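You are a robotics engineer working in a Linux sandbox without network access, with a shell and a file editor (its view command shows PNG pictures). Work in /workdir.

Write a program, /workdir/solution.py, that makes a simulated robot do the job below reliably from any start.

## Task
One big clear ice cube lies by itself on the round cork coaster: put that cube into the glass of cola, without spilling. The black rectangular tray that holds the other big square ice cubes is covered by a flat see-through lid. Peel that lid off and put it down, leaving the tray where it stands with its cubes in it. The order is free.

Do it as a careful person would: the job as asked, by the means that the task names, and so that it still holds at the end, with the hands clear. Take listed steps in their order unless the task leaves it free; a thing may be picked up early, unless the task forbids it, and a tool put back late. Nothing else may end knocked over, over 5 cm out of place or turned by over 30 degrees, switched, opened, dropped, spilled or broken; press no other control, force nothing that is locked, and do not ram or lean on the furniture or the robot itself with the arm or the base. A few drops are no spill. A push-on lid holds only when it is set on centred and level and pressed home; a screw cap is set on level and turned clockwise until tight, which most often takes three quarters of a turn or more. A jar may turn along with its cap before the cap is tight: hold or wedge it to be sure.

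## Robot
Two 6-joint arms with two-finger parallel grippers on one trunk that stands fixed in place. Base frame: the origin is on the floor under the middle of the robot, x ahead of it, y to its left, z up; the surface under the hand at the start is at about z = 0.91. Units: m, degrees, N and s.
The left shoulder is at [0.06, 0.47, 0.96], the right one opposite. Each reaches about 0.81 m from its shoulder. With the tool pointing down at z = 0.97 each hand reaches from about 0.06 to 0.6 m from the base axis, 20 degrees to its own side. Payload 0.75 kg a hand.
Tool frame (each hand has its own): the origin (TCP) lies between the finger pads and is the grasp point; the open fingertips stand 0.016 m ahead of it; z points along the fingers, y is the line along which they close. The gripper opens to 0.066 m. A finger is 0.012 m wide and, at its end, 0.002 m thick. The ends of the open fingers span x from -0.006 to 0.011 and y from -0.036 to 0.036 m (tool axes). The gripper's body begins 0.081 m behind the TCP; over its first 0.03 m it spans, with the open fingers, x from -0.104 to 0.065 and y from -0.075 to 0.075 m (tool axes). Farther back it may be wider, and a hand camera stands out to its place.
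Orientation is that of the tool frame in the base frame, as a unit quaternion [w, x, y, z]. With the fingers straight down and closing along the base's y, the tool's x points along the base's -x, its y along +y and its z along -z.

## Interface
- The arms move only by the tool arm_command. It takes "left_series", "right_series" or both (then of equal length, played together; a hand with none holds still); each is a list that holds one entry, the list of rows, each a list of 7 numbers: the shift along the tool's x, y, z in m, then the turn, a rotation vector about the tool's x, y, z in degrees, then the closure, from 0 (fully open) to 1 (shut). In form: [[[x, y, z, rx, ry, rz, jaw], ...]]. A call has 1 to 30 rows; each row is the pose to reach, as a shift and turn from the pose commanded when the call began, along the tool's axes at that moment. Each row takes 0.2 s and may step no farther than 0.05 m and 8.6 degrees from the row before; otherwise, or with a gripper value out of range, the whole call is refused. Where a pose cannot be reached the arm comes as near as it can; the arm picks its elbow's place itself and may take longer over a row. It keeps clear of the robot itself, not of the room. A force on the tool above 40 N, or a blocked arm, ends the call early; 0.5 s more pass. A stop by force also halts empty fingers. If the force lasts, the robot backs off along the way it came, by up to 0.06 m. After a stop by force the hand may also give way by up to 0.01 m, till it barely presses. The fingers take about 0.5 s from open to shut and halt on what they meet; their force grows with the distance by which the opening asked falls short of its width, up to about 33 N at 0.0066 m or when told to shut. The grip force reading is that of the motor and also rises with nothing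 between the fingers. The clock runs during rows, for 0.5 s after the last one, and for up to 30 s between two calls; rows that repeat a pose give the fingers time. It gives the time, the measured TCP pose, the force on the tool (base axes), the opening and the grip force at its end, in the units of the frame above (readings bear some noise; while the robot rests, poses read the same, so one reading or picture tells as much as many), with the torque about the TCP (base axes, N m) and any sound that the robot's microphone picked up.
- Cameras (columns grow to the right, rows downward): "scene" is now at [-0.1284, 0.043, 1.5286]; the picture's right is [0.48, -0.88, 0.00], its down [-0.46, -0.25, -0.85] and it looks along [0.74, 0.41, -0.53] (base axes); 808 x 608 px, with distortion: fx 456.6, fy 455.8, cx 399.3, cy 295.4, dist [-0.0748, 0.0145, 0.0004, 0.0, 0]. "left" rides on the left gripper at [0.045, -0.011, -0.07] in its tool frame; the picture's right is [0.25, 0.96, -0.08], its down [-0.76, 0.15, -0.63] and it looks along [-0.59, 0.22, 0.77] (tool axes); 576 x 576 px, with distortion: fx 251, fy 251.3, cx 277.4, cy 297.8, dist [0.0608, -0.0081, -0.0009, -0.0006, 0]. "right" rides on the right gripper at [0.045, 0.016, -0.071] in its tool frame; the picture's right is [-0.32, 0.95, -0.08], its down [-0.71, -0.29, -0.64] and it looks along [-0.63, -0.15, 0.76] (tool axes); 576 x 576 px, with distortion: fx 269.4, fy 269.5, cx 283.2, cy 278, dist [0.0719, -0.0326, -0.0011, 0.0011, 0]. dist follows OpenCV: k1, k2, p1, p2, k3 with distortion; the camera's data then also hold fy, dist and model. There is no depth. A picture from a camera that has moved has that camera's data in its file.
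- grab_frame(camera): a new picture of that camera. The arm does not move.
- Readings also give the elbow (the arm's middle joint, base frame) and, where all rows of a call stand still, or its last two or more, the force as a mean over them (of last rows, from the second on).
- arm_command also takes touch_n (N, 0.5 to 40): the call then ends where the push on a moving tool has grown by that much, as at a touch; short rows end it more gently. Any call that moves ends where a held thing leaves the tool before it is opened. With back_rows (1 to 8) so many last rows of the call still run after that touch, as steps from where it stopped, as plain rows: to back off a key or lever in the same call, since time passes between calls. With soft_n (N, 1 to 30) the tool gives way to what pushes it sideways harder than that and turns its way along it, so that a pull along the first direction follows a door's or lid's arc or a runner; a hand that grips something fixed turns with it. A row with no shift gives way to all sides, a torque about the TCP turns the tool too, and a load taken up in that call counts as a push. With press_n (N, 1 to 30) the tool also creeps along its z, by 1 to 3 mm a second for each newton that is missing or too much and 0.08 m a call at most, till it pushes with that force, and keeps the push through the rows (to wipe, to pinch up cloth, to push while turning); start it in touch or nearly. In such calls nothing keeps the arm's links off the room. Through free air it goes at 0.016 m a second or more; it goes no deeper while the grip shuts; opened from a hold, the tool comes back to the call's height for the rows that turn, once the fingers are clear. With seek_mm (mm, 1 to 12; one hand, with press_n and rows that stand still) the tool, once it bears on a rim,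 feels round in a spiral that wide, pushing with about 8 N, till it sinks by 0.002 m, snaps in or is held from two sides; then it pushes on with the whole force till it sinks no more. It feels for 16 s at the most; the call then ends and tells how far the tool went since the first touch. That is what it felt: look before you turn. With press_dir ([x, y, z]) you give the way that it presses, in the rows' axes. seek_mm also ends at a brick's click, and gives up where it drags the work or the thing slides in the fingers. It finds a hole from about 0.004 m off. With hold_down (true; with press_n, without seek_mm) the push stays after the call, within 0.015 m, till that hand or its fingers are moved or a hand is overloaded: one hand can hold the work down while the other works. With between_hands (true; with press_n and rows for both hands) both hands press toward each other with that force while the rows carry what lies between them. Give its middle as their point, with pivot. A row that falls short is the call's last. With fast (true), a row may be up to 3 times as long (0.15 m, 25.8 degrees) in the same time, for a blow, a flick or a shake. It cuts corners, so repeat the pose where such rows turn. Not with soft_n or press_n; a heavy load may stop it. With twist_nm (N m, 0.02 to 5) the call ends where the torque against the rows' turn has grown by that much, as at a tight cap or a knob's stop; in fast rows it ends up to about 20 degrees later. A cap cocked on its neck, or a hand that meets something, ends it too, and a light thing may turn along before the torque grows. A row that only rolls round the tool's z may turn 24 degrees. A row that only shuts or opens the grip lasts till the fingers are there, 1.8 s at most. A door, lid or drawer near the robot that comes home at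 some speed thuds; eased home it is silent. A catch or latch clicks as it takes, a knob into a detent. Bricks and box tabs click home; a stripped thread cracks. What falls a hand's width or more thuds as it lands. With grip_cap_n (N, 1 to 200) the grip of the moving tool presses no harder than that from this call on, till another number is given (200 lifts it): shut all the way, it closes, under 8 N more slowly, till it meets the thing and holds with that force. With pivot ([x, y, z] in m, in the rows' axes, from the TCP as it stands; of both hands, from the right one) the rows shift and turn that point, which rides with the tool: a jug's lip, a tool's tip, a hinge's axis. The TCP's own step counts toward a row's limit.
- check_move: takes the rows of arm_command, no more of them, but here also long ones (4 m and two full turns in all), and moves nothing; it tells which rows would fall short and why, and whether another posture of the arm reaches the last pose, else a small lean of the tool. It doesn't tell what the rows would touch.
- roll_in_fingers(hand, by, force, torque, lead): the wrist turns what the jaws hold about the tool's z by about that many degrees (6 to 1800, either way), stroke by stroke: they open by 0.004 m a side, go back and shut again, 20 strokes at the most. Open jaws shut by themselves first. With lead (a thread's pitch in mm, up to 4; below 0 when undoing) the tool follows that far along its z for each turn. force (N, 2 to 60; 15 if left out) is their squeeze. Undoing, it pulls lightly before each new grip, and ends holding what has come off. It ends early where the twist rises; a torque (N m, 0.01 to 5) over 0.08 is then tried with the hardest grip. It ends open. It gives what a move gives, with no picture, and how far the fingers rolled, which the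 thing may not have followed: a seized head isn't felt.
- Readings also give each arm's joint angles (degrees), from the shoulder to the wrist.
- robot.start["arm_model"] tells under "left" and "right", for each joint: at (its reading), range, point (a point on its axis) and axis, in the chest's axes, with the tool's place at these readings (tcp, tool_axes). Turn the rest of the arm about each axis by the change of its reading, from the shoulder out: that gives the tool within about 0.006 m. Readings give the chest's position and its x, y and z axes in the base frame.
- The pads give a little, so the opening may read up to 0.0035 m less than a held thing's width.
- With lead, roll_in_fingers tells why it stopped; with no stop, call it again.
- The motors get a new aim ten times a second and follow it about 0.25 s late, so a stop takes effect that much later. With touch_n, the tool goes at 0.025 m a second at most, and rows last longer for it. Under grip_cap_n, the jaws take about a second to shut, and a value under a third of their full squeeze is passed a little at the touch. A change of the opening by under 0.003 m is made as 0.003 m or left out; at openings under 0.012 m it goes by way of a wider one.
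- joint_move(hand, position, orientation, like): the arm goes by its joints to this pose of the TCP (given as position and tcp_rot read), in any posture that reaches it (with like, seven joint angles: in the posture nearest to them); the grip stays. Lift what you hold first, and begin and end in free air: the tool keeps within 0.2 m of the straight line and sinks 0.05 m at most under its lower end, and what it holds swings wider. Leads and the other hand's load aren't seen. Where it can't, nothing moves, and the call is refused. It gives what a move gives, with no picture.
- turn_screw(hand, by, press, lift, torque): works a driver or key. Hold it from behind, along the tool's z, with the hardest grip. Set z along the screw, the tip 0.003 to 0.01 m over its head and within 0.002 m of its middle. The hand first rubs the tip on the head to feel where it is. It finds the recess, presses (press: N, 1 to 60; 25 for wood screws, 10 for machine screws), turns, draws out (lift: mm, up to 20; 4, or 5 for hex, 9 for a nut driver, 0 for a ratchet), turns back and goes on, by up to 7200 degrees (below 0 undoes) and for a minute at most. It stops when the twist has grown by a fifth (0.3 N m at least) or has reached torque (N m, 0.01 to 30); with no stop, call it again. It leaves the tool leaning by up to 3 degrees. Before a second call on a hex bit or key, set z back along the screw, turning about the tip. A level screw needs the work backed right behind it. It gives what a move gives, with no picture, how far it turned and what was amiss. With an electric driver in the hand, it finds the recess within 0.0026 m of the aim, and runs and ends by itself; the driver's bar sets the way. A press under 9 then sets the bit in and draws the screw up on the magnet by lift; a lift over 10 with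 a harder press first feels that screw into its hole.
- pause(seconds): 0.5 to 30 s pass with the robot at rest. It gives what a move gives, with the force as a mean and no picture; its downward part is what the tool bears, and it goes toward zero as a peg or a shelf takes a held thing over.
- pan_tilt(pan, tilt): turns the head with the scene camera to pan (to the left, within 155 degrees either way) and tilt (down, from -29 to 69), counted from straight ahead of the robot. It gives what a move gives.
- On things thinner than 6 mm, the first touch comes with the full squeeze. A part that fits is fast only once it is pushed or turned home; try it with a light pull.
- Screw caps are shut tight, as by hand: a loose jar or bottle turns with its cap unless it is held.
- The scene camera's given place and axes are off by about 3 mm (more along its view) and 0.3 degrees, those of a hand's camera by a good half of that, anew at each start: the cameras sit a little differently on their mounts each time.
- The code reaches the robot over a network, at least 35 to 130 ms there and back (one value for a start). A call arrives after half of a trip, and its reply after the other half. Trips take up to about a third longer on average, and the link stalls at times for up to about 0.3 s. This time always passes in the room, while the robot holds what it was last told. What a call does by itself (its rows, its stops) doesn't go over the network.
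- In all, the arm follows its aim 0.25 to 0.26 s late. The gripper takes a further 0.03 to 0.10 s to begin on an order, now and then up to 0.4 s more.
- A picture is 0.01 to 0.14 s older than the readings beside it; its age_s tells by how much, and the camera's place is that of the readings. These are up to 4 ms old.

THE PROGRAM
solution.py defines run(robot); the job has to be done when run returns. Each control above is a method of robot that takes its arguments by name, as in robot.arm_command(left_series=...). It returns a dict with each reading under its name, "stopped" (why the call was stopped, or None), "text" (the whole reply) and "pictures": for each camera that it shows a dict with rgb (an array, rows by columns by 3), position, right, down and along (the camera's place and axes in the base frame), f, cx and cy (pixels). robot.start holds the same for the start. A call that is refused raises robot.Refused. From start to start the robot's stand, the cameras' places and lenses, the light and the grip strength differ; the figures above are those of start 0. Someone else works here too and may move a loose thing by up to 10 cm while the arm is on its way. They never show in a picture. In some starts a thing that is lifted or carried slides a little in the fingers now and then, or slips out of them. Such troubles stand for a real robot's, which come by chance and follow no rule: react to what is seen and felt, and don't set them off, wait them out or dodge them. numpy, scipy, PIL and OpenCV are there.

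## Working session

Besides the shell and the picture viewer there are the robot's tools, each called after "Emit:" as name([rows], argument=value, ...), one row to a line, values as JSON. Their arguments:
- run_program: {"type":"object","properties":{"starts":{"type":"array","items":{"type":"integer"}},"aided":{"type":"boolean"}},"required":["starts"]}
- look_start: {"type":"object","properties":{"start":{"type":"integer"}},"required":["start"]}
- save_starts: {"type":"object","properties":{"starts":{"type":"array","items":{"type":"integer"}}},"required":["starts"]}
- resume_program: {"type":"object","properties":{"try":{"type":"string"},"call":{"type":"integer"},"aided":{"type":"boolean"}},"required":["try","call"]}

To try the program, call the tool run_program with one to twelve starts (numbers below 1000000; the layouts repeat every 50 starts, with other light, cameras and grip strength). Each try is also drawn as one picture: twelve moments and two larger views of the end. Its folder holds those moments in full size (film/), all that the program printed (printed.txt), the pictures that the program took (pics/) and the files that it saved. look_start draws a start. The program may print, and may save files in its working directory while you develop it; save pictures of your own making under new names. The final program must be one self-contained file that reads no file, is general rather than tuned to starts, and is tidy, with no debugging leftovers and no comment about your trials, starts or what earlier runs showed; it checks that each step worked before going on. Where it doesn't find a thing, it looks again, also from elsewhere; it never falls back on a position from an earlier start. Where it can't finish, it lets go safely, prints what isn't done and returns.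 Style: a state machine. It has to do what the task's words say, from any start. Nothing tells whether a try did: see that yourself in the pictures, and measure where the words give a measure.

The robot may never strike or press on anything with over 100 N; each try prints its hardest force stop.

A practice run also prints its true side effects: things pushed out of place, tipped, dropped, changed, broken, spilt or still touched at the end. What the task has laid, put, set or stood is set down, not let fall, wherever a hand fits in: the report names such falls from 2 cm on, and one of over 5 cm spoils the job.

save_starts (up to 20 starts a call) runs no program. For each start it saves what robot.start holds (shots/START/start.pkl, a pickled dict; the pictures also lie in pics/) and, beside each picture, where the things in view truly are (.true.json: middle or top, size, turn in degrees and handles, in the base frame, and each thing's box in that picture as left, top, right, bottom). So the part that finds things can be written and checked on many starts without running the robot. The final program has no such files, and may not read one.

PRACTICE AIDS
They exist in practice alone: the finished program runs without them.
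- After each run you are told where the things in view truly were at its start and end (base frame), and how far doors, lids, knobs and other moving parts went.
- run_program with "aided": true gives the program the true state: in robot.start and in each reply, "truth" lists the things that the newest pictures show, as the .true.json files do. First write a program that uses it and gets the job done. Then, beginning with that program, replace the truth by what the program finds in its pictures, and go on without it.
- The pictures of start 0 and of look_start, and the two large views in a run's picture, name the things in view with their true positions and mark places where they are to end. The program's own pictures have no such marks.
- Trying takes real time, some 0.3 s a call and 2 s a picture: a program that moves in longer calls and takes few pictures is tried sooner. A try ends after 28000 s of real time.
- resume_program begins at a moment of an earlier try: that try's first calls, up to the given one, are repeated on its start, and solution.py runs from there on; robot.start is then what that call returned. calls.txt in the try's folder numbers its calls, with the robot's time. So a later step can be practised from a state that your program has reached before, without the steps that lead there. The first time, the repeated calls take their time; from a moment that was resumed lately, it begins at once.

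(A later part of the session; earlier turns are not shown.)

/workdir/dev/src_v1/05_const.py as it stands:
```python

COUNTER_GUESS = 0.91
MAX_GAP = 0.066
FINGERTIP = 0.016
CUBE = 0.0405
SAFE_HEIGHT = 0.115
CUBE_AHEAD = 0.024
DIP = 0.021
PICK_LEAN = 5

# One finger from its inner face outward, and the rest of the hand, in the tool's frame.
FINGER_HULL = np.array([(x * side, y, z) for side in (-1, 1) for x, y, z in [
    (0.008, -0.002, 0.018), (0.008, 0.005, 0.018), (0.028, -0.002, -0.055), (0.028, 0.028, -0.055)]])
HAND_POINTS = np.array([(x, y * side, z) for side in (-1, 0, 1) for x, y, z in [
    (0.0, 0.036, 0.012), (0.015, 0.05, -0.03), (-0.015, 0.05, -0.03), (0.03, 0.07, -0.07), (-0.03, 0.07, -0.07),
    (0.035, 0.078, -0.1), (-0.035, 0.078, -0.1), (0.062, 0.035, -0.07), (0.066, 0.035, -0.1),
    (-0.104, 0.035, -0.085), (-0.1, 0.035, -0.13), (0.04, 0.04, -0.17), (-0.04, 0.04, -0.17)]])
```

Emit:
run_program(starts=[474,452,262,269,506,513], aided=true)

```text
start 474: the program crashed; ended at 0 s after 0 calls; force stops 0; side effects: none; picture: runs/043_start474/film.png
truly, at the start (base frame, m): big ice cube in the cola middle [0.406, -0.158, 0.928], turned -108.0 degrees; glass of cola middle [0.472, 0.261, 0.948], turned -75.0 degrees; big-cube ice tray middle [0.527, 0.037, 0.927], turned -4.0 degrees; coaster middle [0.406, -0.158, 0.905], turned -108.0 degrees; lid of the big-cube ice tray middle [0.527, 0.037, 0.952], turned -4.0 degrees; domed top of the ice ball mould middle [0.633, -0.198, 0.942], turned -66.0 degrees
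truly, at the end (base frame, m): big ice cube in the cola middle [0.406, -0.158, 0.928], turned -108.0 degrees; glass of cola middle [0.472, 0.261, 0.948], turned -75.0 degrees; big-cube ice tray middle [0.527, 0.037, 0.927], turned -4.0 degrees; coaster middle [0.406, -0.158, 0.905], turned -108.0 degrees; lid of the big-cube ice tray middle [0.527, 0.037, 0.952], turned -4.0 degrees; domed top of the ice ball mould middle [0.633, -0.198, 0.942], turned -66.0 degrees
Traceback (most recent call last):
  File "solution.py", line 1308, in run
    r=Spy(robot); job=Job(r); say,after=instrument(r,job)
                                        ~~~~~~~~~~^^^^^^^
  File "solution.py", line 1300, in instrument
    after(Tray,'inspect',lambda v,*a: f'inspect {np.round(v[0],1)} {v[1]}')
    ~~~~~^^^^^^^^^^^^^^^^^^^^^^^^^^^^^^^^^^^^^^^^^^^^^^^^^^^^^^^^^^^^^^^^^^
  File "solution.py", line 1279, in after
    f=getattr(obj,name)
AttributeError: type object 'Tray' has no attribute 'inspect'

start 452: the program crashed; ended at 0 s after 0 calls; force stops 0; side effects: none; picture: runs/043_start452/film.png
truly, at the start (base frame, m): big ice cube in the cola middle [0.468, -0.108, 0.932], turned -96.0 degrees; glass of cola middle [0.51, 0.31, 0.952], turned -91.0 degrees; big-cube ice tray middle [0.573, 0.093, 0.931], turned 0.0 degrees; lid of the big-cube ice tray middle [0.573, 0.093, 0.956], turned 0.0 degrees; lid of the spare ice tray middle [0.664, -0.427, 0.956], turned -86.0 degrees; spare ice tray middle [0.664, -0.427, 0.931], turned -86.0 degrees; coaster middle [0.468, -0.108, 0.909], turned -96.0 degrees
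truly, at the end (base frame, m): big ice cube in the cola middle [0.468, -0.108, 0.932], turned -96.0 degrees; glass of cola middle [0.51, 0.31, 0.952], turned -91.0 degrees; big-cube ice tray middle [0.573, 0.093, 0.931], turned 0.0 degrees; lid of the big-cube ice tray middle [0.573, 0.093, 0.956], turned 0.0 degrees; lid of the spare ice tray middle [0.664, -0.427, 0.956], turned -86.0 degrees; spare ice tray middle [0.664, -0.427, 0.931], turned -86.0 degrees; coaster middle [0.468, -0.108, 0.909], turned -96.0 degrees
Traceback (most recent call last):
  File "solution.py", line 1308, in run
    r=Spy(robot); job=Job(r); say,after=instrument(r,job)
                                        ~~~~~~~~~~^^^^^^^
  File "solution.py", line 1300, in instrument
    after(Tray,'inspect',lambda v,*a: f'inspect {np.round(v[0],1)} {v[1]}')
    ~~~~~^^^^^^^^^^^^^^^^^^^^^^^^^^^^^^^^^^^^^^^^^^^^^^^^^^^^^^^^^^^^^^^^^^
  File "solution.py", line 1279, in after
    f=getattr(obj,name)
AttributeError: type object 'Tray' has no attribute 'inspect'

start 262: the program crashed; ended at 0 s after 0 calls; force stops 0; side effects: none; picture: runs/043_start262/film.png
truly, at the start (base frame, m): big ice cube in the cola middle [0.495, 0.106, 0.942], turned -69.0 degrees; glass of cola middle [0.541, 0.52, 0.961], turned -71.0 degrees; big-cube ice tray middle [0.592, 0.327, 0.941], turned 5.0 degrees; lid of the big-cube ice tray middle [0.592, 0.327, 0.965], turned 5.0 degrees; coaster middle [0.495, 0.106, 0.918], turned -69.0 degrees
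truly, at the end (base frame, m): big ice cube in the cola middle [0.495, 0.106, 0.942], turned -69.0 degrees; glass of cola middle [0.541, 0.52, 0.961], turned -71.0 degrees; big-cube ice tray middle [0.592, 0.327, 0.941], turned 5.0 degrees; lid of the big-cube ice tray middle [0.592, 0.327, 0.965], turned 5.0 degrees; coaster middle [0.495, 0.106, 0.918], turned -69.0 degrees
Traceback (most recent call last):
  File "solution.py", line 1308, in run
    r=Spy(robot); job=Job(r); say,after=instrument(r,job)
                                        ~~~~~~~~~~^^^^^^^
  File "solution.py", line 1300, in instrument
    after(Tray,'inspect',lambda v,*a: f'inspect {np.round(v[0],1)} {v[1]}')
    ~~~~~^^^^^^^^^^^^^^^^^^^^^^^^^^^^^^^^^^^^^^^^^^^^^^^^^^^^^^^^^^^^^^^^^^
  File "solution.py", line 1279, in after
    f=getattr(obj,name)
AttributeError: type object 'Tray' has no attribute 'inspect'

start 269: the program crashed; ended at 0 s after 0 calls; force stops 0; side effects: none; picture: runs/043_start269/film.png
truly, at the start (base frame, m): big ice cube in the cola middle [0.538, -0.059, 0.938], turned -88.0 degrees; glass of cola middle [0.543, 0.367, 0.958], turned -87.0 degrees; big-cube ice tray middle [0.632, 0.146, 0.937], turned 6.0 degrees; lid of the big-cube ice tray middle [0.632, 0.146, 0.962], turned 6.0 degrees
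truly, at the end (base frame, m): big ice cube in the cola middle [0.538, -0.059, 0.938], turned -88.0 degrees; glass of cola middle [0.543, 0.367, 0.958], turned -87.0 degrees; big-cube ice tray middle [0.632, 0.146, 0.937], turned 6.0 degrees; lid of the big-cube ice tray middle [0.632, 0.146, 0.962], turned 6.0 degrees
Traceback (most recent call last):
  File "solution.py", line 1308, in run
    r=Spy(robot); job=Job(r); say,after=instrument(r,job)
                                        ~~~~~~~~~~^^^^^^^
  File "solution.py", line 1300, in instrument
    after(Tray,'inspect',lambda v,*a: f'inspect {np.round(v[0],1)} {v[1]}')
    ~~~~~^^^^^^^^^^^^^^^^^^^^^^^^^^^^^^^^^^^^^^^^^^^^^^^^^^^^^^^^^^^^^^^^^^
  File "solution.py", line 1279, in after
    f=getattr(obj,name)
AttributeError: type object 'Tray' has no attribute 'inspect'

start 506: the program crashed; ended at 0 s after 0 calls; force stops 0; side effects: none; picture: runs/043_start506/film.png
truly, at the start (base frame, m): big ice cube in the cola middle [0.458, 0.067, 0.943], turned -116.0 degrees; glass of cola middle [0.574, 0.495, 0.962], turned -104.0 degrees; big-cube ice tray middle [0.606, 0.257, 0.942], turned -7.0 degrees; kitchen scale tare button middle [0.547, -0.628, 0.935], slid to -0.0 (shut 0.0, open 0.002); right unit drawer middle [0.488, -0.477, 0.786], slid to 0.0 (shut 0.0, open 0.475); lid of the big-cube ice tray middle [0.606, 0.257, 0.967], turned -7.0 degrees; kitchen scale middle [0.639, -0.583, 0.925], turned -97.0 degrees; coaster middle [0.458, 0.067, 0.919], turned -116.0 degrees; lid of the spare ice tray middle [0.635, -0.27, 0.967], turned -93.0 degrees; spare ice tray middle [0.635, -0.27, 0.942], turned -93.0 degrees
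truly, at the end (base frame, m): big ice cube in the cola middle [0.458, 0.067, 0.943], turned -116.0 degrees; glass of cola middle [0.574, 0.495, 0.962], turned -104.0 degrees; big-cube ice tray middle [0.606, 0.257, 0.942], turned -7.0 degrees; kitchen scale tare button middle [0.547, -0.628, 0.935], slid to -0.0 (shut 0.0, open 0.002); right unit drawer middle [0.488, -0.477, 0.786], slid to 0.0 (shut 0.0, open 0.475); lid of the big-cube ice tray middle [0.606, 0.257, 0.967], turned -7.0 degrees; kitchen scale middle [0.639, -0.583, 0.925], turned -97.0 degrees; coaster middle [0.458, 0.067, 0.919], turned -116.0 degrees; lid of the spare ice tray middle [0.635, -0.27, 0.967], turned -93.0 degrees; spare ice tray middle [0.635, -0.27, 0.942], turned -93.0 degrees
truly, parts that move: kitchen scale tare button slides from 0 (shut) to 2 (open) mm: -0 at the start, -0 to -0 on the way, -0 at the end; right unit drawer slides from 0 (shut) to 475 (open) mm: 0 at the start, 0 to 0 on the way, 0 at the end
Traceback (most recent call last):
  File "solution.py", line 1308, in run
    r=Spy(robot); job=Job(r); say,after=instrument(r,job)
                                        ~~~~~~~~~~^^^^^^^
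  File "solution.py", line 1300, in instrument
    after(Tray,'inspect',lambda v,*a: f'inspect {np.round(v[0],1)} {v[1]}')
    ~~~~~^^^^^^^^^^^^^^^^^^^^^^^^^^^^^^^^^^^^^^^^^^^^^^^^^^^^^^^^^^^^^^^^^^
  File "solution.py", line 1279, in after
    f=getattr(obj,name)
AttributeError: type object 'Tray' has no attribute 'inspect'

start 513: the program crashed; ended at 0 s after 0 calls; force stops 0; side effects: none; picture: runs/043_start513/film.png
truly, at the start (base frame, m): big ice cube in the cola middle [0.493, -0.039, 0.93], turned -91.0 degrees; glass of cola middle [0.604, 0.369, 0.949], turned -100.0 degrees; big-cube ice tray middle [0.618, 0.153, 0.929], turned -4.0 degrees; lid of the big-cube ice tray middle [0.618, 0.153, 0.954], turned -4.0 degrees; lid of the spare ice tray middle [0.667, -0.372, 0.954], turned -90.0 degrees; spare ice tray middle [0.667, -0.372, 0.929], turned -90.0 degrees
truly, at the end (base frame, m): big ice cube in the cola middle [0.493, -0.039, 0.93], turned -91.0 degrees; glass of cola middle [0.604, 0.369, 0.949], turned -100.0 degrees; big-cube ice tray middle [0.618, 0.153, 0.929], turned -4.0 degrees; lid of the big-cube ice tray middle [0.618, 0.153, 0.954], turned -4.0 degrees; lid of the spare ice tray middle [0.667, -0.372, 0.954], turned -90.0 degrees; spare ice tray middle [0.667, -0.372, 0.929], turned -90.0 degrees
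Traceback (most recent call last):
  File "solution.py", line 1308, in run
    r=Spy(robot); job=Job(r); say,after=instrument(r,job)
                                        ~~~~~~~~~~^^^^^^^
  File "solution.py", line 1300, in instrument
    after(Tray,'inspect',lambda v,*a: f'inspect {np.round(v[0],1)} {v[1]}')
    ~~~~~^^^^^^^^^^^^^^^^^^^^^^^^^^^^^^^^^^^^^^^^^^^^^^^^^^^^^^^^^^^^^^^^^^
  File "solution.py", line 1279, in after
    f=getattr(obj,name)
AttributeError: type object 'Tray' has no attribute 'inspect'
```

```bash
cd /workdir && ls src dev && wc -l src/*.py && cat src/00_head.py src/05_const.py src/10_geom.py
```

```text
dev:
arm1.py
b.sh
base.py
cam0.py
crop.py
cube0.py
devx.py
e1.py
e10.py
e11.py
e12.py
e13.py
e14.py
e15.py
e16.py
e17.py
e18.py
e19.py
e2.py
e20.py
e21.py
e22.py
e3.py
e4.py
e5.py
e6.py
e7.py
e8.py
e9.py
full.py
glass0.py
kin0.py
lib0.py
lidx.py
mont.py
r1.py
r2.py
s2.sh
side.py
src_v1
t1.py
t10.py
t11.py
t12.py
t13.out
t13.py
t14.py
t15.py
t16.py
t17.py
t18.py
t19.py
t2.py
t20.py
t21.py
t22.py
t23.py
t24.py
t25.py
t26.py
t27.py
t28.py
t29.py
t3.py
t30.py
t31.py
t32.py
t33.py
t34.py
t35.py
t36.py
t4.py
t5.py
t6.py
t7.py
t8.py
t9.py
tray0.py
x1.py
x2.py
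x3.py
x4.py

src:
00_head.py
05_const.py
10_geom.py
20_arm.py
30_view.py
40_things.py
50_bench.py
60_job.py
   11 src/00_head.py
   15 src/05_const.py
   78 src/10_geom.py
  184 src/20_arm.py
  159 src/30_view.py
  232 src/40_things.py
  174 src/50_bench.py
  376 src/60_job.py
 1229 total
"""Puts the ice cube from the coaster into the cola and peels the lid off the ice tray."""
import itertools
import time
from enum import Enum, auto
from functools import cached_property

import cv2
import numpy as np
from scipy import ndimage
from scipy.spatial.transform import Rotation


COUNTER_GUESS = 0.91  # until the cameras have measured it
SAFE_HEIGHT = 0.115   # over the counter
MAX_GAP = 0.066
FINGERTIP = 0.016     # ahead of the TCP
CUBE = 0.0405
CUBE_AHEAD = 0.019    # the middle of the held cube, ahead of the TCP

# One finger from its inner face outward, and the rest of the hand, in the tool's frame.
FINGER_HULL = np.array([(x * side, y, z) for side in (-1, 1) for x, y, z in [
    (0.008, -0.002, 0.018), (0.008, 0.005, 0.018), (0.028, -0.002, -0.055), (0.028, 0.028, -0.055)]])
HAND_POINTS = np.array([(x, y * side, z) for side in (-1, 0, 1) for x, y, z in [
    (0.0, 0.036, 0.012), (0.015, 0.05, -0.03), (-0.015, 0.05, -0.03), (0.03, 0.07, -0.07), (-0.03, 0.07, -0.07),
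    (0.035, 0.078, -0.1), (-0.035, 0.078, -0.1), (0.062, 0.035, -0.07), (0.066, 0.035, -0.1),
    (-0.104, 0.035, -0.085), (-0.1, 0.035, -0.13), (0.04, 0.04, -0.17), (-0.04, 0.04, -0.17)]])

# ---------------------------------------------------------------- geometry

UP = np.array([0.0, 0.0, 1.0])
SIDES = np.array([[1.0, 0, 0], [0, 1, 0], [-1, 0, 0], [0, -1, 0]])


def vec(*values):
    return np.array(values, float)


def unit(v):
    return v / (np.linalg.norm(v, axis=-1, keepdims=True) + 1e-12)


def turn(rotvec):
    """Rotation matrix of a rotation vector in radians."""
    return cv2.Rodrigues(np.array(rotvec, float).reshape(3, 1))[0]


def rotvec_of(matrix):
    return Rotation.from_matrix(matrix).as_rotvec()


def rot_z(degrees):
    return turn([0, 0, np.radians(degrees)])


def orthonormal(matrix):
    u, _, vt = np.linalg.svd(np.array(matrix, float))
    return u @ vt


def heading(v):
    return float(np.degrees(np.arctan2(v[1], v[0])))


def wrap(angle, period):
    return (angle + period / 2) % period - period / 2


def ramp(values, low, high):
    return np.clip((values - low) / (high - low), 0, 1)


def tool_axes(yaw, lean=0.0, roll=0.0):
    """Fingers down, then rolled about themselves, then swung out by lean toward the heading yaw."""
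    return rot_z(yaw) @ turn([0, -np.radians(lean), 0]) @ np.diag([-1.0, 1.0, -1.0]) @ rot_z(roll)


class Pose:
    """A rigid placement; a @ b places b, a pose or points, in the frame a."""

    def __init__(self, p=(0, 0, 0), R=None):
        self.p = np.array(p, float)
        self.R = np.eye(3) if R is None else R

    def __matmul__(self, other):
        if isinstance(other, Pose):
            return Pose(self.p + self.R @ other.p, self.R @ other.R)
        return np.asarray(other, float) @ self.R.T + self.p

    def inv(self):
        return Pose(-self.R.T @ self.p, self.R.T)

    def shifted(self, by):
        return Pose(self.p + by, self.R)

    def levelled(self, z):
        return Pose([*self.p[:2], z], rot_z(heading(self.R[:, 0])))

    def toward(self, other, share):
        return Pose(self.p + share * (other.p - self.p), turn(share * rotvec_of(other.R @ self.R.T)) @ self.R)

    def distance(self, other):
        """Metres and degrees between two poses."""
        return np.linalg.norm(other.p - self.p), np.degrees(np.linalg.norm(rotvec_of(other.R @ self.R.T)))
```

```bash
cd /workdir && cat src/20_arm.py src/30_view.py
```

```text
# ---------------------------------------------------------------- the arm

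class Setback(Exception):
    """A step did not work."""


class Chain:
    """Kinematics of one arm, from the robot's own model."""

    def __init__(self, start, hand):
        model = start["arm_model"][hand]
        chest = Pose(start["chest position"], np.array(start["chest axes"], float).T)
        self.joints = [i for i, (low, high) in enumerate(model["range"]) if high > low]
        self.rest = np.radians(model["at"])[self.joints]
        self.limits = np.radians(model["range"])[self.joints]
        self.points = chest @ np.array(model["point"])[self.joints]
        self.axes = unit(np.array(model["axis"])[self.joints] @ chest.R.T)
        self.tool = chest @ Pose(model["tcp"], orthonormal(np.array(model["tool_axes"]).T))
        self.shoulder = self.points[1]

    def frames(self, q):
        """The tool's pose and each joint's point and axis."""
        link, points, axes = Pose(), [], []
        for axis, point, angle in zip(self.axes, self.points, q - self.rest):
            points.append(link @ point)
            axes.append(link.R @ axis)
            R = turn(axis * angle)
            link = link @ Pose(point - R @ point, R)
        return link @ self.tool, np.array(points), np.array(axes)

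    def pose(self, q):
        return self.frames(q)[0]

    def solve(self, goal, q, margin=4.0):
        """Joint angles near q that reach the goal with some degrees to spare, or None."""
        q = np.array(q, float)
        for _ in range(40):
            tool, points, axes = self.frames(q)
            miss = np.r_[goal.p - tool.p, rotvec_of(goal.R @ tool.R.T)]
            if np.abs(miss).max() < 2e-5:
                room = np.minimum(q - self.limits[:, 0], self.limits[:, 1] - q)
                return q if np.degrees(room.min()) >= margin else None
            J = np.r_[np.cross(axes, tool.p - points).T, axes.T]
            step = np.linalg.solve(J.T @ J + 1e-6 * np.eye(6), J.T @ miss)
            q += step * min(1.0, 0.4 / np.abs(step).max())
        return None

    def posture(self, goal, elbow=28.0):
        """Joint angles that reach the goal with the wrist bent down and the elbow by that many degrees, or None."""
        wrist = goal @ (self.tool.inv() @ self.points[4])
        q = np.radians([heading(wrist - self.shoulder) * self.axes[0, 2], 30, 70, 0, 50, 0])
        twist = self.pose(q).R.T @ goal.R
        q[5] = np.arctan2(twist[1, 0] - twist[0, 1], twist[0, 0] + twist[1, 1]) * (self.axes[5] @ self.tool.R[:, 2])
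        q = self.solve(goal, q)
        fits = q is not None and np.degrees(q[2]) >= elbow and np.degrees(q[4]) >= 6 and abs(q[3]) < 2.2
        return q if fits else None


class Arm:
    """Moves one hand along straight lines, leading each joint by its sag and friction."""

    def __init__(self, robot, hand):
        self.robot, self.hand = robot, hand
        self.chain = Chain(robot.start, hand)
        self.reading = robot.start
        self.opening = min(self.gap, MAX_GAP)
        self.forget_commands()

    @property
    def pose(self):
        w, x, y, z = self.reading[self.hand + "_tcp_rot"]
        return Pose(self.reading[self.hand + "_position"], Rotation.from_quat([x, y, z, w]).as_matrix())

    @property
    def gap(self):
        return self.reading[self.hand + "_finger_gap"]

    @property
    def angles(self):
        coarse = np.radians(self.reading[self.hand + "_joint angles"])[self.chain.joints]
        fine = self.chain.solve(self.pose, coarse, margin=-5)
        return fine if fine is not None and np.abs(fine - coarse).max() < 0.02 else coarse

    @property
    def aim(self):
        return self.chain.pose(self.q)

    def forget_commands(self):
        self.q = self.angles
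        self.slack = np.zeros(6)
        self.commanded = self.chain.pose(self.q + self.lead(self.q, self.slack))

    def lead(self, q, slack):
        """How far the command has to be ahead of the joints; slack is -1..1 within their friction."""
        points = self.chain.frames(q)[1]
        load = (points[2] - points[1]) @ unit((points[4] - points[1]) * [1, 1, 0])
        sag = vec(0, -0.82 - 3.3 * load, -0.45, 0, 0, 0)
        friction = vec(0.15, 0.8 + 2.2 * load, 0.42, 0.13, 0.22, 0.15)
        return np.radians(sag + friction * slack)

    def plan(self, goals, step=0.025, q=None):
        """Joint angles row by row through the goals, or None where the arm cannot follow."""
        q = self.q if q is None else q
        here, path = self.chain.pose(q), []
        for goal in goals:
            metres, degrees = here.distance(goal)
            count = int(max(1, np.ceil(metres / step), np.ceil(degrees / 5)))
            for i in range(1, count + 1):
                nxt = self.chain.solve(here.toward(goal, i / count), q)
                if nxt is None or np.abs(nxt - q).max() > 1.0:
                    return None
                parts = int(max(1, np.ceil(np.abs(nxt - q).max() / 0.14)))
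                path += [q + (nxt - q) * k / parts for k in range(1, parts + 1)]
                q = nxt
            here = goal
        return path

    def follow(self, path, opening=None, rest=2, **options):
        """Runs a path of joint angles; opening is one gap or one for each row."""
        gaps = np.broadcast_to(self.opening if opening is None else opening, len(path))
        path, gaps = list(path) + [path[-1]] * rest, list(gaps) + [gaps[-1]] * rest
        rows, last = [], self.commanded
        for i, q in enumerate(path):
            ahead = path[min(i + 1, len(path) - 1)] - self.q
            self.slack = np.clip(self.slack + np.degrees(ahead) / 0.2, -1, 1)
            self.q = q
            pose = self.chain.pose(q + self.lead(q, self.slack))
            metres, degrees = last.distance(pose)
            parts = int(max(1, np.ceil(metres / 0.048), np.ceil(degrees / 7.5)))
            rows += [(last.toward(pose, k / parts), gaps[i]) for k in range(1, parts + 1)]
            last = pose
        while rows:
            count = min(30, len(rows))
            while count > 1 and max(self.commanded.distance(pose)[1] for pose, _ in rows[:count]) > 80:
                count -= 1
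            self.send(rows[:count], **options)
            rows = rows[count:]

    def send(self, rows, **options):
        origin, series = self.commanded.inv(), []
        for pose, gap in rows:
            step = origin @ pose
            closure = np.clip(1 - gap / MAX_GAP, 0, 1)
            series.append([float(v) for v in (*step.p, *np.degrees(rotvec_of(step.R)), closure)])
        self.reading = self.robot.arm_command(**{self.hand + "_series": [series]}, **options)
        self.commanded, self.opening = rows[-1]
        metres, degrees = self.pose.distance(self.commanded)
        if self.reading["stopped"] or metres > 0.07 or degrees > 12:
            self.forget_commands()
            raise Setback(f"the {self.hand} arm was stopped: {self.reading['stopped'] or 'it fell short'}")

    def move(self, *goals, step=0.025, **options):
        path = self.plan(goals, step)
        if path is None:
            raise Setback(f"the {self.hand} arm cannot reach {goals[-1].p.round(3)}")
        self.follow(path, **options)

    def swing(self, *postures, step=0.08, **options):
        """Goes through the postures by the joints."""
        path = [self.q]
        for q in postures:
            path += list(np.linspace(path[-1], q, int(np.abs(q - path[-1]).max() / step) + 2)[1:])
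        self.follow(path[1:], **options)

    def take_hold(self):
        """Commands the arm to where it is, so that the commanded pose is known exactly."""
        self.forget_commands()
        commanded = self.commanded
        x, y, z, w = (float(v) for v in Rotation.from_matrix(commanded.R).as_quat())
        self.reading = self.robot.joint_move(hand=self.hand, position=commanded.p.tolist(), orientation=[w, x, y, z],
                                             like=[float(v) for v in self.reading[self.hand + "_joint angles"]])
        self.forget_commands()
        if not self.reading["stopped"]:
            self.commanded = commanded

    def grip(self, opening, rows=4, **options):
        self.send([(self.commanded, opening)] * rows, **options)

    def wait(self, seconds):
        self.reading = self.robot.pause(seconds=seconds)

    def look(self):
        return View(self.robot.grab_frame(camera=self.hand)["pictures"][self.hand], self.pose, self.gap)


# ---------------------------------------------------------------- pictures

def blur(image, sigma):
    return cv2.GaussianBlur(image, (0, 0), sigma)


def gradient(image, sigma):
    """The gradient as complex numbers, x + iy."""
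    smooth = blur(image, sigma)
    return (cv2.Scharr(smooth, cv2.CV_32F, 1, 0) + 1j * cv2.Scharr(smooth, cv2.CV_32F, 0, 1)) / 32


def rising_edges(image, noise):
    """Gradients measured against their surroundings."""
    g = gradient(image, 0.8)
    return g / np.sqrt(4 * blur(np.abs(g) ** 2, 5) + noise ** 2)


class View:
    """One picture with its camera; pixels are complex numbers, column + i * row."""

    def __init__(self, picture, hand=None, gap=0.0):
        self.rgb = np.asarray(picture["rgb"], np.float32)
        axes = np.array([picture[name] for name in ("right", "down", "along")]).T
        self.pose = Pose(picture["position"], orthonormal(axes))
        self.focal = picture["f"], picture.get("fy", picture["f"])
        self.centre = picture["cx"] + 1j * picture["cy"]
        self.dist = picture.get("dist", np.zeros(5))
        self.hand = hand
        self.free = np.ones(self.rgb.shape[:2], np.float32)
        if hand is not None:
            for side in (-1, 1):
                corners = hand @ ((FINGER_HULL + [0, gap / 2, 0]) * [1, side, 1])
                pixels = self.project(corners, distort=False)
                cv2.fillConvexPoly(self.free, cv2.convexHull(np.int32(np.c_[pixels.real, pixels.imag])), 0)

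    def project(self, points, distort=True):
        local = (np.asarray(points) - self.pose.p) @ self.pose.R
        depth = np.maximum(local[..., 2], 2e-3)
        x, y = local[..., 0] / depth, local[..., 1] / depth
        if distort:
            k1, k2, p1, p2, k3 = self.dist
            x, y = np.clip(x, -3, 3), np.clip(y, -3, 3)
            r2 = np.minimum(x * x + y * y, 2.5)
            radial = 1 + r2 * (k1 + r2 * (k2 + r2 * k3))
            x, y = (x * radial + 2 * p1 * x * y + p2 * (r2 + 2 * x * x),
                    y * radial + 2 * p2 * x * y + p1 * (r2 + 2 * y * y))
        return self.centre + x * self.focal[0] + 1j * y * self.focal[1]

    def sample(self, image, pixels):
        """The image at a table of pixels; zero outside the picture."""
        if np.iscomplexobj(image):
            return self.sample(image.real, pixels) + 1j * self.sample(image.imag, pixels)
        return cv2.remap(np.float32(image), np.float32(pixels.real), np.float32(pixels.imag), cv2.INTER_LINEAR)

    @cached_property
    def balanced(self):
        """Logarithms of the colours, without the cast and the exposure of the mostly grey room."""
        logs = np.log(self.rgb + 12)
        light = logs.mean(axis=2)
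        middling = (self.free > 0) & (light > np.log(55)) & (light < np.log(200))
        if middling.sum() < 1000:
            middling = self.free > 0
        return logs - np.median((logs - light[..., None])[middling], axis=0) - np.median(light[middling])

    @cached_property
    def light(self):
        return self.balanced.mean(axis=2)

    @cached_property
    def warmth(self):
        return self.balanced[..., 0] - self.balanced[..., 2]

    @cached_property
    def light_edges(self):
        return rising_edges(self.light, 0.03)

    @cached_property
    def cork_edges(self):
        return rising_edges(self.light + np.minimum(self.warmth, 0.3), 0.08)

    @cached_property
    def cola_edges(self):
        return rising_edges(np.minimum(self.warmth, 0.4) - self.light, 0.06)

    @cached_property
    def faint_edges(self):
        """Squared gradients, alike for steps and thin lines of either sign; bold edges are played down."""
        slope = gradient(self.light, 0.4)
        lines = sum(gradient(np.float32(part), 0.1) ** 2 for part in (slope.real, slope.imag))
        pink = self.balanced @ np.float32([0.75, -1, 0.25])
        squared = slope ** 2 + 0.7 * lines + 3 * gradient(self.warmth, 0.7) ** 2 + 80 * gradient(pink, 1.8) ** 2
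        bold = blur(np.abs(gradient(self.light, 1.5)) ** 2, 1.5) / 0.1 ** 2
        return squared / (0.6 * np.abs(squared) + 0.6 * blur(np.abs(squared), 3) + 0.004 ** 2) / (1 + bold ** 2)


class Contour:
    """Points along an outline, each with a step along it and one to the side on which the edge rises."""

    def __init__(self, edges, points, along, rising, weight=1.0):
        self.edges, self.weight = edges, weight
        self.points, self.along, self.rising = np.broadcast_arrays(points, along, rising)

    def trace(self, view, pose, offsets):
        """Points, their normals in the picture, edge strength and visibility at offsets along these, weights."""
        points = pose @ self.points
        pixels = view.project(points)
        normals = 1j * (view.project(pose @ (self.points + 1e-4 * self.along)) - pixels)
        rising = view.project(pose @ (self.points + 1e-4 * self.rising)) - pixels
        normals *= np.where((rising * normals.conj()).real < 0, -1, 1) / (np.abs(normals) + 1e-12)
        table = pixels[:, None] + normals[:, None] * offsets
        order = 2 if self.edges == "faint_edges" else 1
        strength = (view.sample(getattr(view, self.edges), table) * normals.conj()[:, None] ** order).real
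        return points, normals, strength, view.sample(view.free, table), np.full(len(points), self.weight)


def fit(view, shape, guess, shift, swing):
    """The pose near the guess at which the shape's contours best follow the edges, and how well they do.

    shift (m) and swing (degrees) are the doubts about the guess along and about the base's axes.
    """
    random = np.random.default_rng(0)
    pivot = guess.p if view.hand is None else view.hand.p
    doubt = np.r_[np.broadcast_to(shift, 3), np.radians(np.broadcast_to(swing, 3))]

    def moved(change):
        R = turn(change[3:] * doubt[3:])
        return Pose(pivot - R @ pivot + change[:3] * doubt[:3], R) @ guess

    def traced(pose, offsets):
        parts = [contour.trace(view, pose, offsets) for contour in shape(pose.inv() @ view.pose.p)]
        return [np.concatenate(column) for column in zip(*parts)]

    change = np.zeros(6)
    for reach in (60, 14, 5):
        offsets = np.linspace(-reach, reach, 121)
        points, normals, strength, seen, weights = traced(moved(change), offsets)
        motions = [np.eye(3)[k] + 0 * points for k in range(3)] + [np.cross(a, points - pivot) for a in np.eye(3)]
        slopes = np.array([((view.project(points + 1e-4 * m) - view.project(points)) * normals.conj()).real
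                           for m in motions]) * doubt[:, None] / 1e-4
        used = seen[:, 60] > 0
        if used.sum() < 20:
            return guess, 0.0
        slopes, gains = slopes[:, used], (strength * seen * weights[:, None])[used] / weights[used].sum()
        metric = slopes @ slopes.T / used.sum()
        mean, spread = change, np.linalg.inv(np.eye(6) + metric / (reach / 3) ** 2)
        for _ in range(12):
            width = 0.22 * np.sqrt(np.trace(metric @ spread)) * 60 / reach
            table = ndimage.gaussian_filter1d(ndimage.maximum_filter1d(gains, 1 + 2 * int(width)), width + 0.3)
            trials = random.multivariate_normal(mean, spread, 1500)
            columns = np.clip(np.rint((trials - change) @ slopes * 60 / reach + 60).astype(int), 0, 120)
            scores = table[np.arange(len(table)), columns].sum(axis=1) - 0.003 * (trials ** 2).sum(axis=1)
            best = trials[np.argsort(scores)[-100:]]
            mean, spread = best.mean(axis=0), 0.8 * np.cov(best.T) + 0.2 * spread
        change = mean
    _, _, strength, seen, weights = traced(moved(change), np.zeros(1))
    return moved(change), float(weights @ (strength * seen)[:, 0] / max(weights @ seen[:, 0], 0.7 * weights.sum()))
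```

```bash
cd /workdir && cat src/40_things.py
```

```text
class Plan:
    """A patch of a level plane, seen through a view as if from above."""

    def __init__(self, view, middle, reach, step=0.003):
        self.view, self.step = view, step
        ticks = np.arange(-reach, reach + 1e-6, step)
        grid = np.stack(np.meshgrid(ticks, ticks, [0.0], indexing="ij"), axis=-1)[:, :, 0]
        self.points = middle @ grid
        self.inside = np.linalg.norm(grid, axis=-1) <= reach
        self.pixels = view.project(self.points)
        self.seen = view.sample(view.free, self.pixels)

    def of(self, image):
        return self.view.sample(image, self.pixels) * self.seen

    def ring_mean(self, values, inner, outer):
        ticks = np.arange(-int(outer / self.step), int(outer / self.step) + 1) * self.step
        radii = np.hypot(*np.meshgrid(ticks, ticks))
        kernel = np.float32((radii >= inner) & (radii <= outer))
        kernel /= kernel.sum()
        return cv2.filter2D(values, -1, kernel) / np.maximum(cv2.filter2D(self.seen, -1, kernel), 0.7)

    def peaks(self, values, least, count):
        """The highest separate peaks, as (height, place)."""
        tops = (values == ndimage.maximum_filter(values, int(0.05 / self.step))) & (values > least) & self.inside
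        return sorted(zip(values[tops], self.points[tops]), key=lambda peak: -peak[0])[:count]

    def spots(self, evidence, radius):
        """Places where a disc stands out from its surroundings."""
        values = self.of(blur(evidence, 1))
        contrast = self.ring_mean(values, 0, radius) - self.ring_mean(values, 1.2 * radius, 1.7 * radius)
        return [place for _, place in self.peaks(contrast, 0.12, 3)]


# ---------------------------------------------------------------- the things

def segment(edges, start, end, rising, weight):
    count = int(np.linalg.norm(end - start) / 0.004) + 2
    return Contour(edges, np.linspace(start, end, count), unit(end - start), rising, weight)


def side(edges, centre, normal, half, rising, weight):
    """One side of a level rectangle, without its corners."""
    along = np.cross(UP, normal)
    middle, length = centre + normal * half, np.abs(along * half).max() - 0.006
    return segment(edges, middle - length * along, middle + length * along, rising, weight)


def circle(edges, radius, z=0.0, weight=1.0, angles=np.arange(0, 360, 3)):
    out = np.c_[np.cos(np.radians(angles)), np.sin(np.radians(angles)), 0 * angles]
    return Contour(edges, radius * out + z * UP, np.cross(UP, out), -out, weight)


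class Thing:
    """Something that stands on the counter. Its frame lies in the middle of its top; pose is None while unknown."""
    name, height, radius, least_score, twist, pose = "", 0.0, 0.0, 0.5, 0.01, None

    def match(self, view, guesses, doubt=0.008):
        """The best of the fits that begin at the guesses, or None if it is poor."""
        tilt = 0.2 if view.hand is None else 3.0
        fits = [fit(view, self.shape, guess, doubt, (tilt, tilt, self.twist)) for guess in guesses]
        pose, self.score = max(fits, key=lambda found: found[1], default=(None, 0.0))
        return pose if self.score >= self.least_score else None

    def outside(self, local):
        return np.hypot(local[..., 0], local[..., 1]) - self.radius

    def clearance(self, points):
        if self.pose is None:
            return np.inf
        local = self.pose.inv() @ points
        return np.maximum(self.outside(local), local[..., 2]).min()


class Coaster(Thing):
    name, height, radius, least_score = "coaster", 0.006, 0.048, 0.65

    def shape(self, eye):
        return [circle("cork_edges", self.radius)]

    def guesses(self, view, near, reach):
        cork = ramp(blur(view.warmth, 1.5), 0.1, 0.3) * ramp(blur(view.light, 1.5), -0.3, 0.1)
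        return [Pose(place) for place in Plan(view, Pose(near + self.height * UP), reach).spots(cork, self.radius)]


class Glass(Thing):
    name, height, radius, least_score = "glass of cola", 0.092, 0.0412, 0.45
    level = -0.040

    def shape(self, eye):
        half = np.arange(-90, 90, 3) + heading(eye)
        cola = circle("cola_edges", 0.0355, self.level, 1.5, half + 180)
        if np.linalg.norm(eye) > 0.25:
            return [cola, circle("cola_edges", 0.033, -0.073, 1.5, half), circle("faint_edges", self.radius)]
        return [cola, circle("faint_edges", self.radius), circle("faint_edges", self.radius - 0.004, weight=0.5)]

    def guesses(self, view, near, reach):
        cola = ramp(blur(view.warmth, 1.5), 0.03, 0.25) * ramp(-view.light, 0.1, 0.6)
        plan = Plan(view, Pose(near + self.height / 2 * UP), reach)
        return [Pose(place + self.height / 2 * UP) for place in plan.spots(cola, 0.036)]

    def waves(self, views, pose):
        """The share of the glass's inside that changes between views from one place."""
        plan = Plan(views[0], pose @ Pose([0, 0, self.level + 0.015]), self.radius, 0.001)
        change = np.ptp([plan.of(blur(view.light, 2)) for view in views], axis=0)
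        return np.mean(change[plan.inside & (plan.seen > 0.99)] > 0.15)

    def ice_shown(self, view, pose):
        """How much paler the middle of the cola is than its border, seen from above."""
        def paleness(radii):
            points = np.array([circle("", radius, self.level + 0.015).points for radius in radii])
            return view.sample(view.light - view.warmth, view.project(pose @ points))

        return np.percentile(paleness((0.004, 0.008, 0.012)), 35) - np.percentile(paleness((0.027, 0.03)), 20)


class Tray(Thing):
    """Its x axis runs along its length, away from the robot."""
    name, height, least_score, twist = "ice tray", 0.051, 0.4, 3.0
    half = vec(0.0845, 0.058, 0)
    cells = [vec(0.052 * i, 0.051 * j, 0) for i in (-1, 0, 1) for j in (-0.5, 0.5)]

    def outside(self, local):
        return (np.abs(local) - self.half)[..., :2].max(axis=-1)

    def grid(self, eye):
        """The borders of the cells."""
        contours = []
        for normal, cell in itertools.product(SIDES, self.cells):
            half, z = (0.0259, 0.0) if (eye - cell) @ normal > 0.0259 else (0.0228, -0.0046)
            weight = 0.1 + ramp(unit(eye - cell)[2], 0.2, 0.6)
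            contours.append(side("light_edges", cell + z * UP, normal, half, -normal, weight))
        return contours

    def shape(self, eye):
        contours, foot = self.grid(eye), self.half - vec(0.0066, 0.0064, 0)
        for normal in SIDES:
            if eye @ normal > abs(normal @ self.half) + 0.2 * eye[2]:
                contours.append(side("light_edges", -self.height * UP, normal, foot, normal, 2))
                contours.append(side("light_edges", -0.0045 * UP, normal, self.half, UP, 2))
            else:
                contours.append(side("faint_edges", 0.0005 * UP, normal, self.half, normal, 0.7))
        for signs in (vec(1, 1, 0), vec(1, -1, 0), vec(-1, 1, 0), vec(-1, -1, 0)):
            if np.count_nonzero(signs * eye > foot) == 1:
                corner = signs * (foot - 0.004)
                out = unit(np.cross(UP, eye - corner))
                out *= np.sign(out @ signs)
                low, high = corner + 0.004 * out - 0.049 * UP, corner + 0.0046 * out - 0.016 * UP
                contours.append(segment("light_edges", low, high, out, 3))
        return contours

    def guesses(self, view, near, reach):
        """Looks for a grid of light cells between dark walls; one cell may be empty."""
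        peaks, light = [], blur(view.light, 0.6)

        def at(values, x, y, _=0):
            return np.roll(values, (-round(x / plan.step), -round(y / plan.step)), axis=(0, 1))

        for yaw in range(-90, 90, 6):
            plan = Plan(view, Pose(near + (self.height - 0.003) * UP, rot_z(yaw)), reach + 0.09)
            top = plan.of(light)
            across = cv2.erode(cv2.blur(top, (11, 1)), np.ones((3, 1)))
            along = cv2.erode(cv2.blur(top, (1, 11)), np.ones((1, 3)))
            walls = np.max([[at(across, d, 0), at(along, 0, d)] for d in (-0.026, 0.026)], axis=(0, 1))
            cell = np.tanh(3 * (cv2.blur(top, (9, 9)) - walls)) * (cv2.blur(plan.seen, (19, 19)) > 0.99)
            cells = np.array([at(cell, *offset) for offset in self.cells])
            grid = (cells.sum(axis=0) - cells.min(axis=0)) / (len(cells) - 1)
            peaks += [(height, Pose(place + 0.003 * UP, rot_z(yaw))) for height, place in plan.peaks(grid, 0.25, 2)]
        return [pose for _, pose in sorted(peaks, key=lambda peak: -peak[0])[:3]]


def cube_outline(eye, rounding=0.006):
    """The straight pieces of the cube's outline about its middle, as pairs of points."""
    core, pieces = CUBE / 2 - rounding - 0.0003, []
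    for k, first, second in itertools.product(range(3), (-1, 1), (-1, 1)):
        along, a, b = np.eye(3)[k], first * np.eye(3)[k - 1], second * np.eye(3)[k - 2]
        if (eye @ a > CUBE / 2) != (eye @ b > CUBE / 2):
            out = unit(np.cross(along, eye - core * (a + b)))
            middle = core * (a + b) + rounding * out * np.sign(out @ (a + b))
            pieces.append((middle - core * along, middle + core * along))
    return pieces


def held_cube(view, expected):
    """The middle of the held cube in the tool's frame, from the edge that it turns to the camera."""
    def sharpness(middle):
        cube = view.hand @ Pose(middle, expected.R)
        ends = min(cube_outline(cube.inv() @ view.pose.p), key=lambda piece: view.project(cube @ piece).imag.sum())
        return segment("light_edges", *ends, -sum(ends), 1).trace(view, cube, np.zeros(1))[2].mean()

    middle = max((expected.p + [x, 0, 0] for x in np.arange(-0.01, 0.01, 0.0004)), key=sharpness)
    return middle if sharpness(middle) > 0.5 else expected.p


class CubeVotes:
    """Adds up, over several pictures, how well the cube's outline shows at each place and turn on a surface.

    On cork the outline is only a faint line; before anything dark the cube is the lighter.
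    """
    yaws = np.arange(0, 90, 5)

    def __init__(self, reach, on_cork, step=0.0015):
        ticks = np.arange(-reach, reach + 1e-6, step)
        places = np.stack(np.meshgrid(ticks, ticks, [CUBE / 2]), axis=-1).reshape(-1, 3)
        self.places, self.step = places[np.hypot(places[:, 0], places[:, 1]) <= reach], step
        self.total, self.count, self.on_cork = np.zeros((len(self.yaws), len(self.places))), 0, on_cork

    def add(self, view, surface):
        pixels = 0.25 * self.step * view.focal[0] / np.linalg.norm(surface.p - view.pose.p)
        edges, order = (view.faint_edges * view.free, 2) if self.on_cork else (view.light_edges * view.free, 1)
        edges = blur(edges.real, pixels) + 1j * blur(edges.imag, pixels)
        eye, middles = surface.inv() @ view.pose.p - CUBE / 2 * UP, view.project(surface @ self.places)
        for row, R in zip(self.total, map(rot_z, self.yaws)):
            doubts, weights = [], []
            for piece in cube_outline(eye @ R):
                start, end = (view.project(surface @ (self.places + R @ point)) for point in piece)
                inward = 1j * (end - start) * np.sign(((middles - start) * (end - start).conj()).imag)
                line = view.sample(edges, np.linspace(start, end, 20, axis=1)).mean(axis=1)
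                doubts.append(np.exp(-4 * (line * np.exp(-1j * order * np.angle(inward))).real))
                weights.append(np.sqrt(np.abs(end - start)) + 1e-6)
            row -= np.log(np.average(doubts, axis=0, weights=weights)) / 4
        self.count += 1

    def best(self):
        """The cube's likeliest pose on the surface, its score, and its lead over any other pose."""
        scores = self.total / self.count
        k, i = np.unravel_index(scores.argmax(), scores.shape)
        others = ((np.linalg.norm(self.places - self.places[i], axis=1) > 0.008)
                  | (np.abs(wrap(self.yaws - self.yaws[k], 90)) > 12)[:, None])
        return Pose(self.places[i], rot_z(self.yaws[k])), scores[k, i], scores[k, i] - scores[others].max()
```

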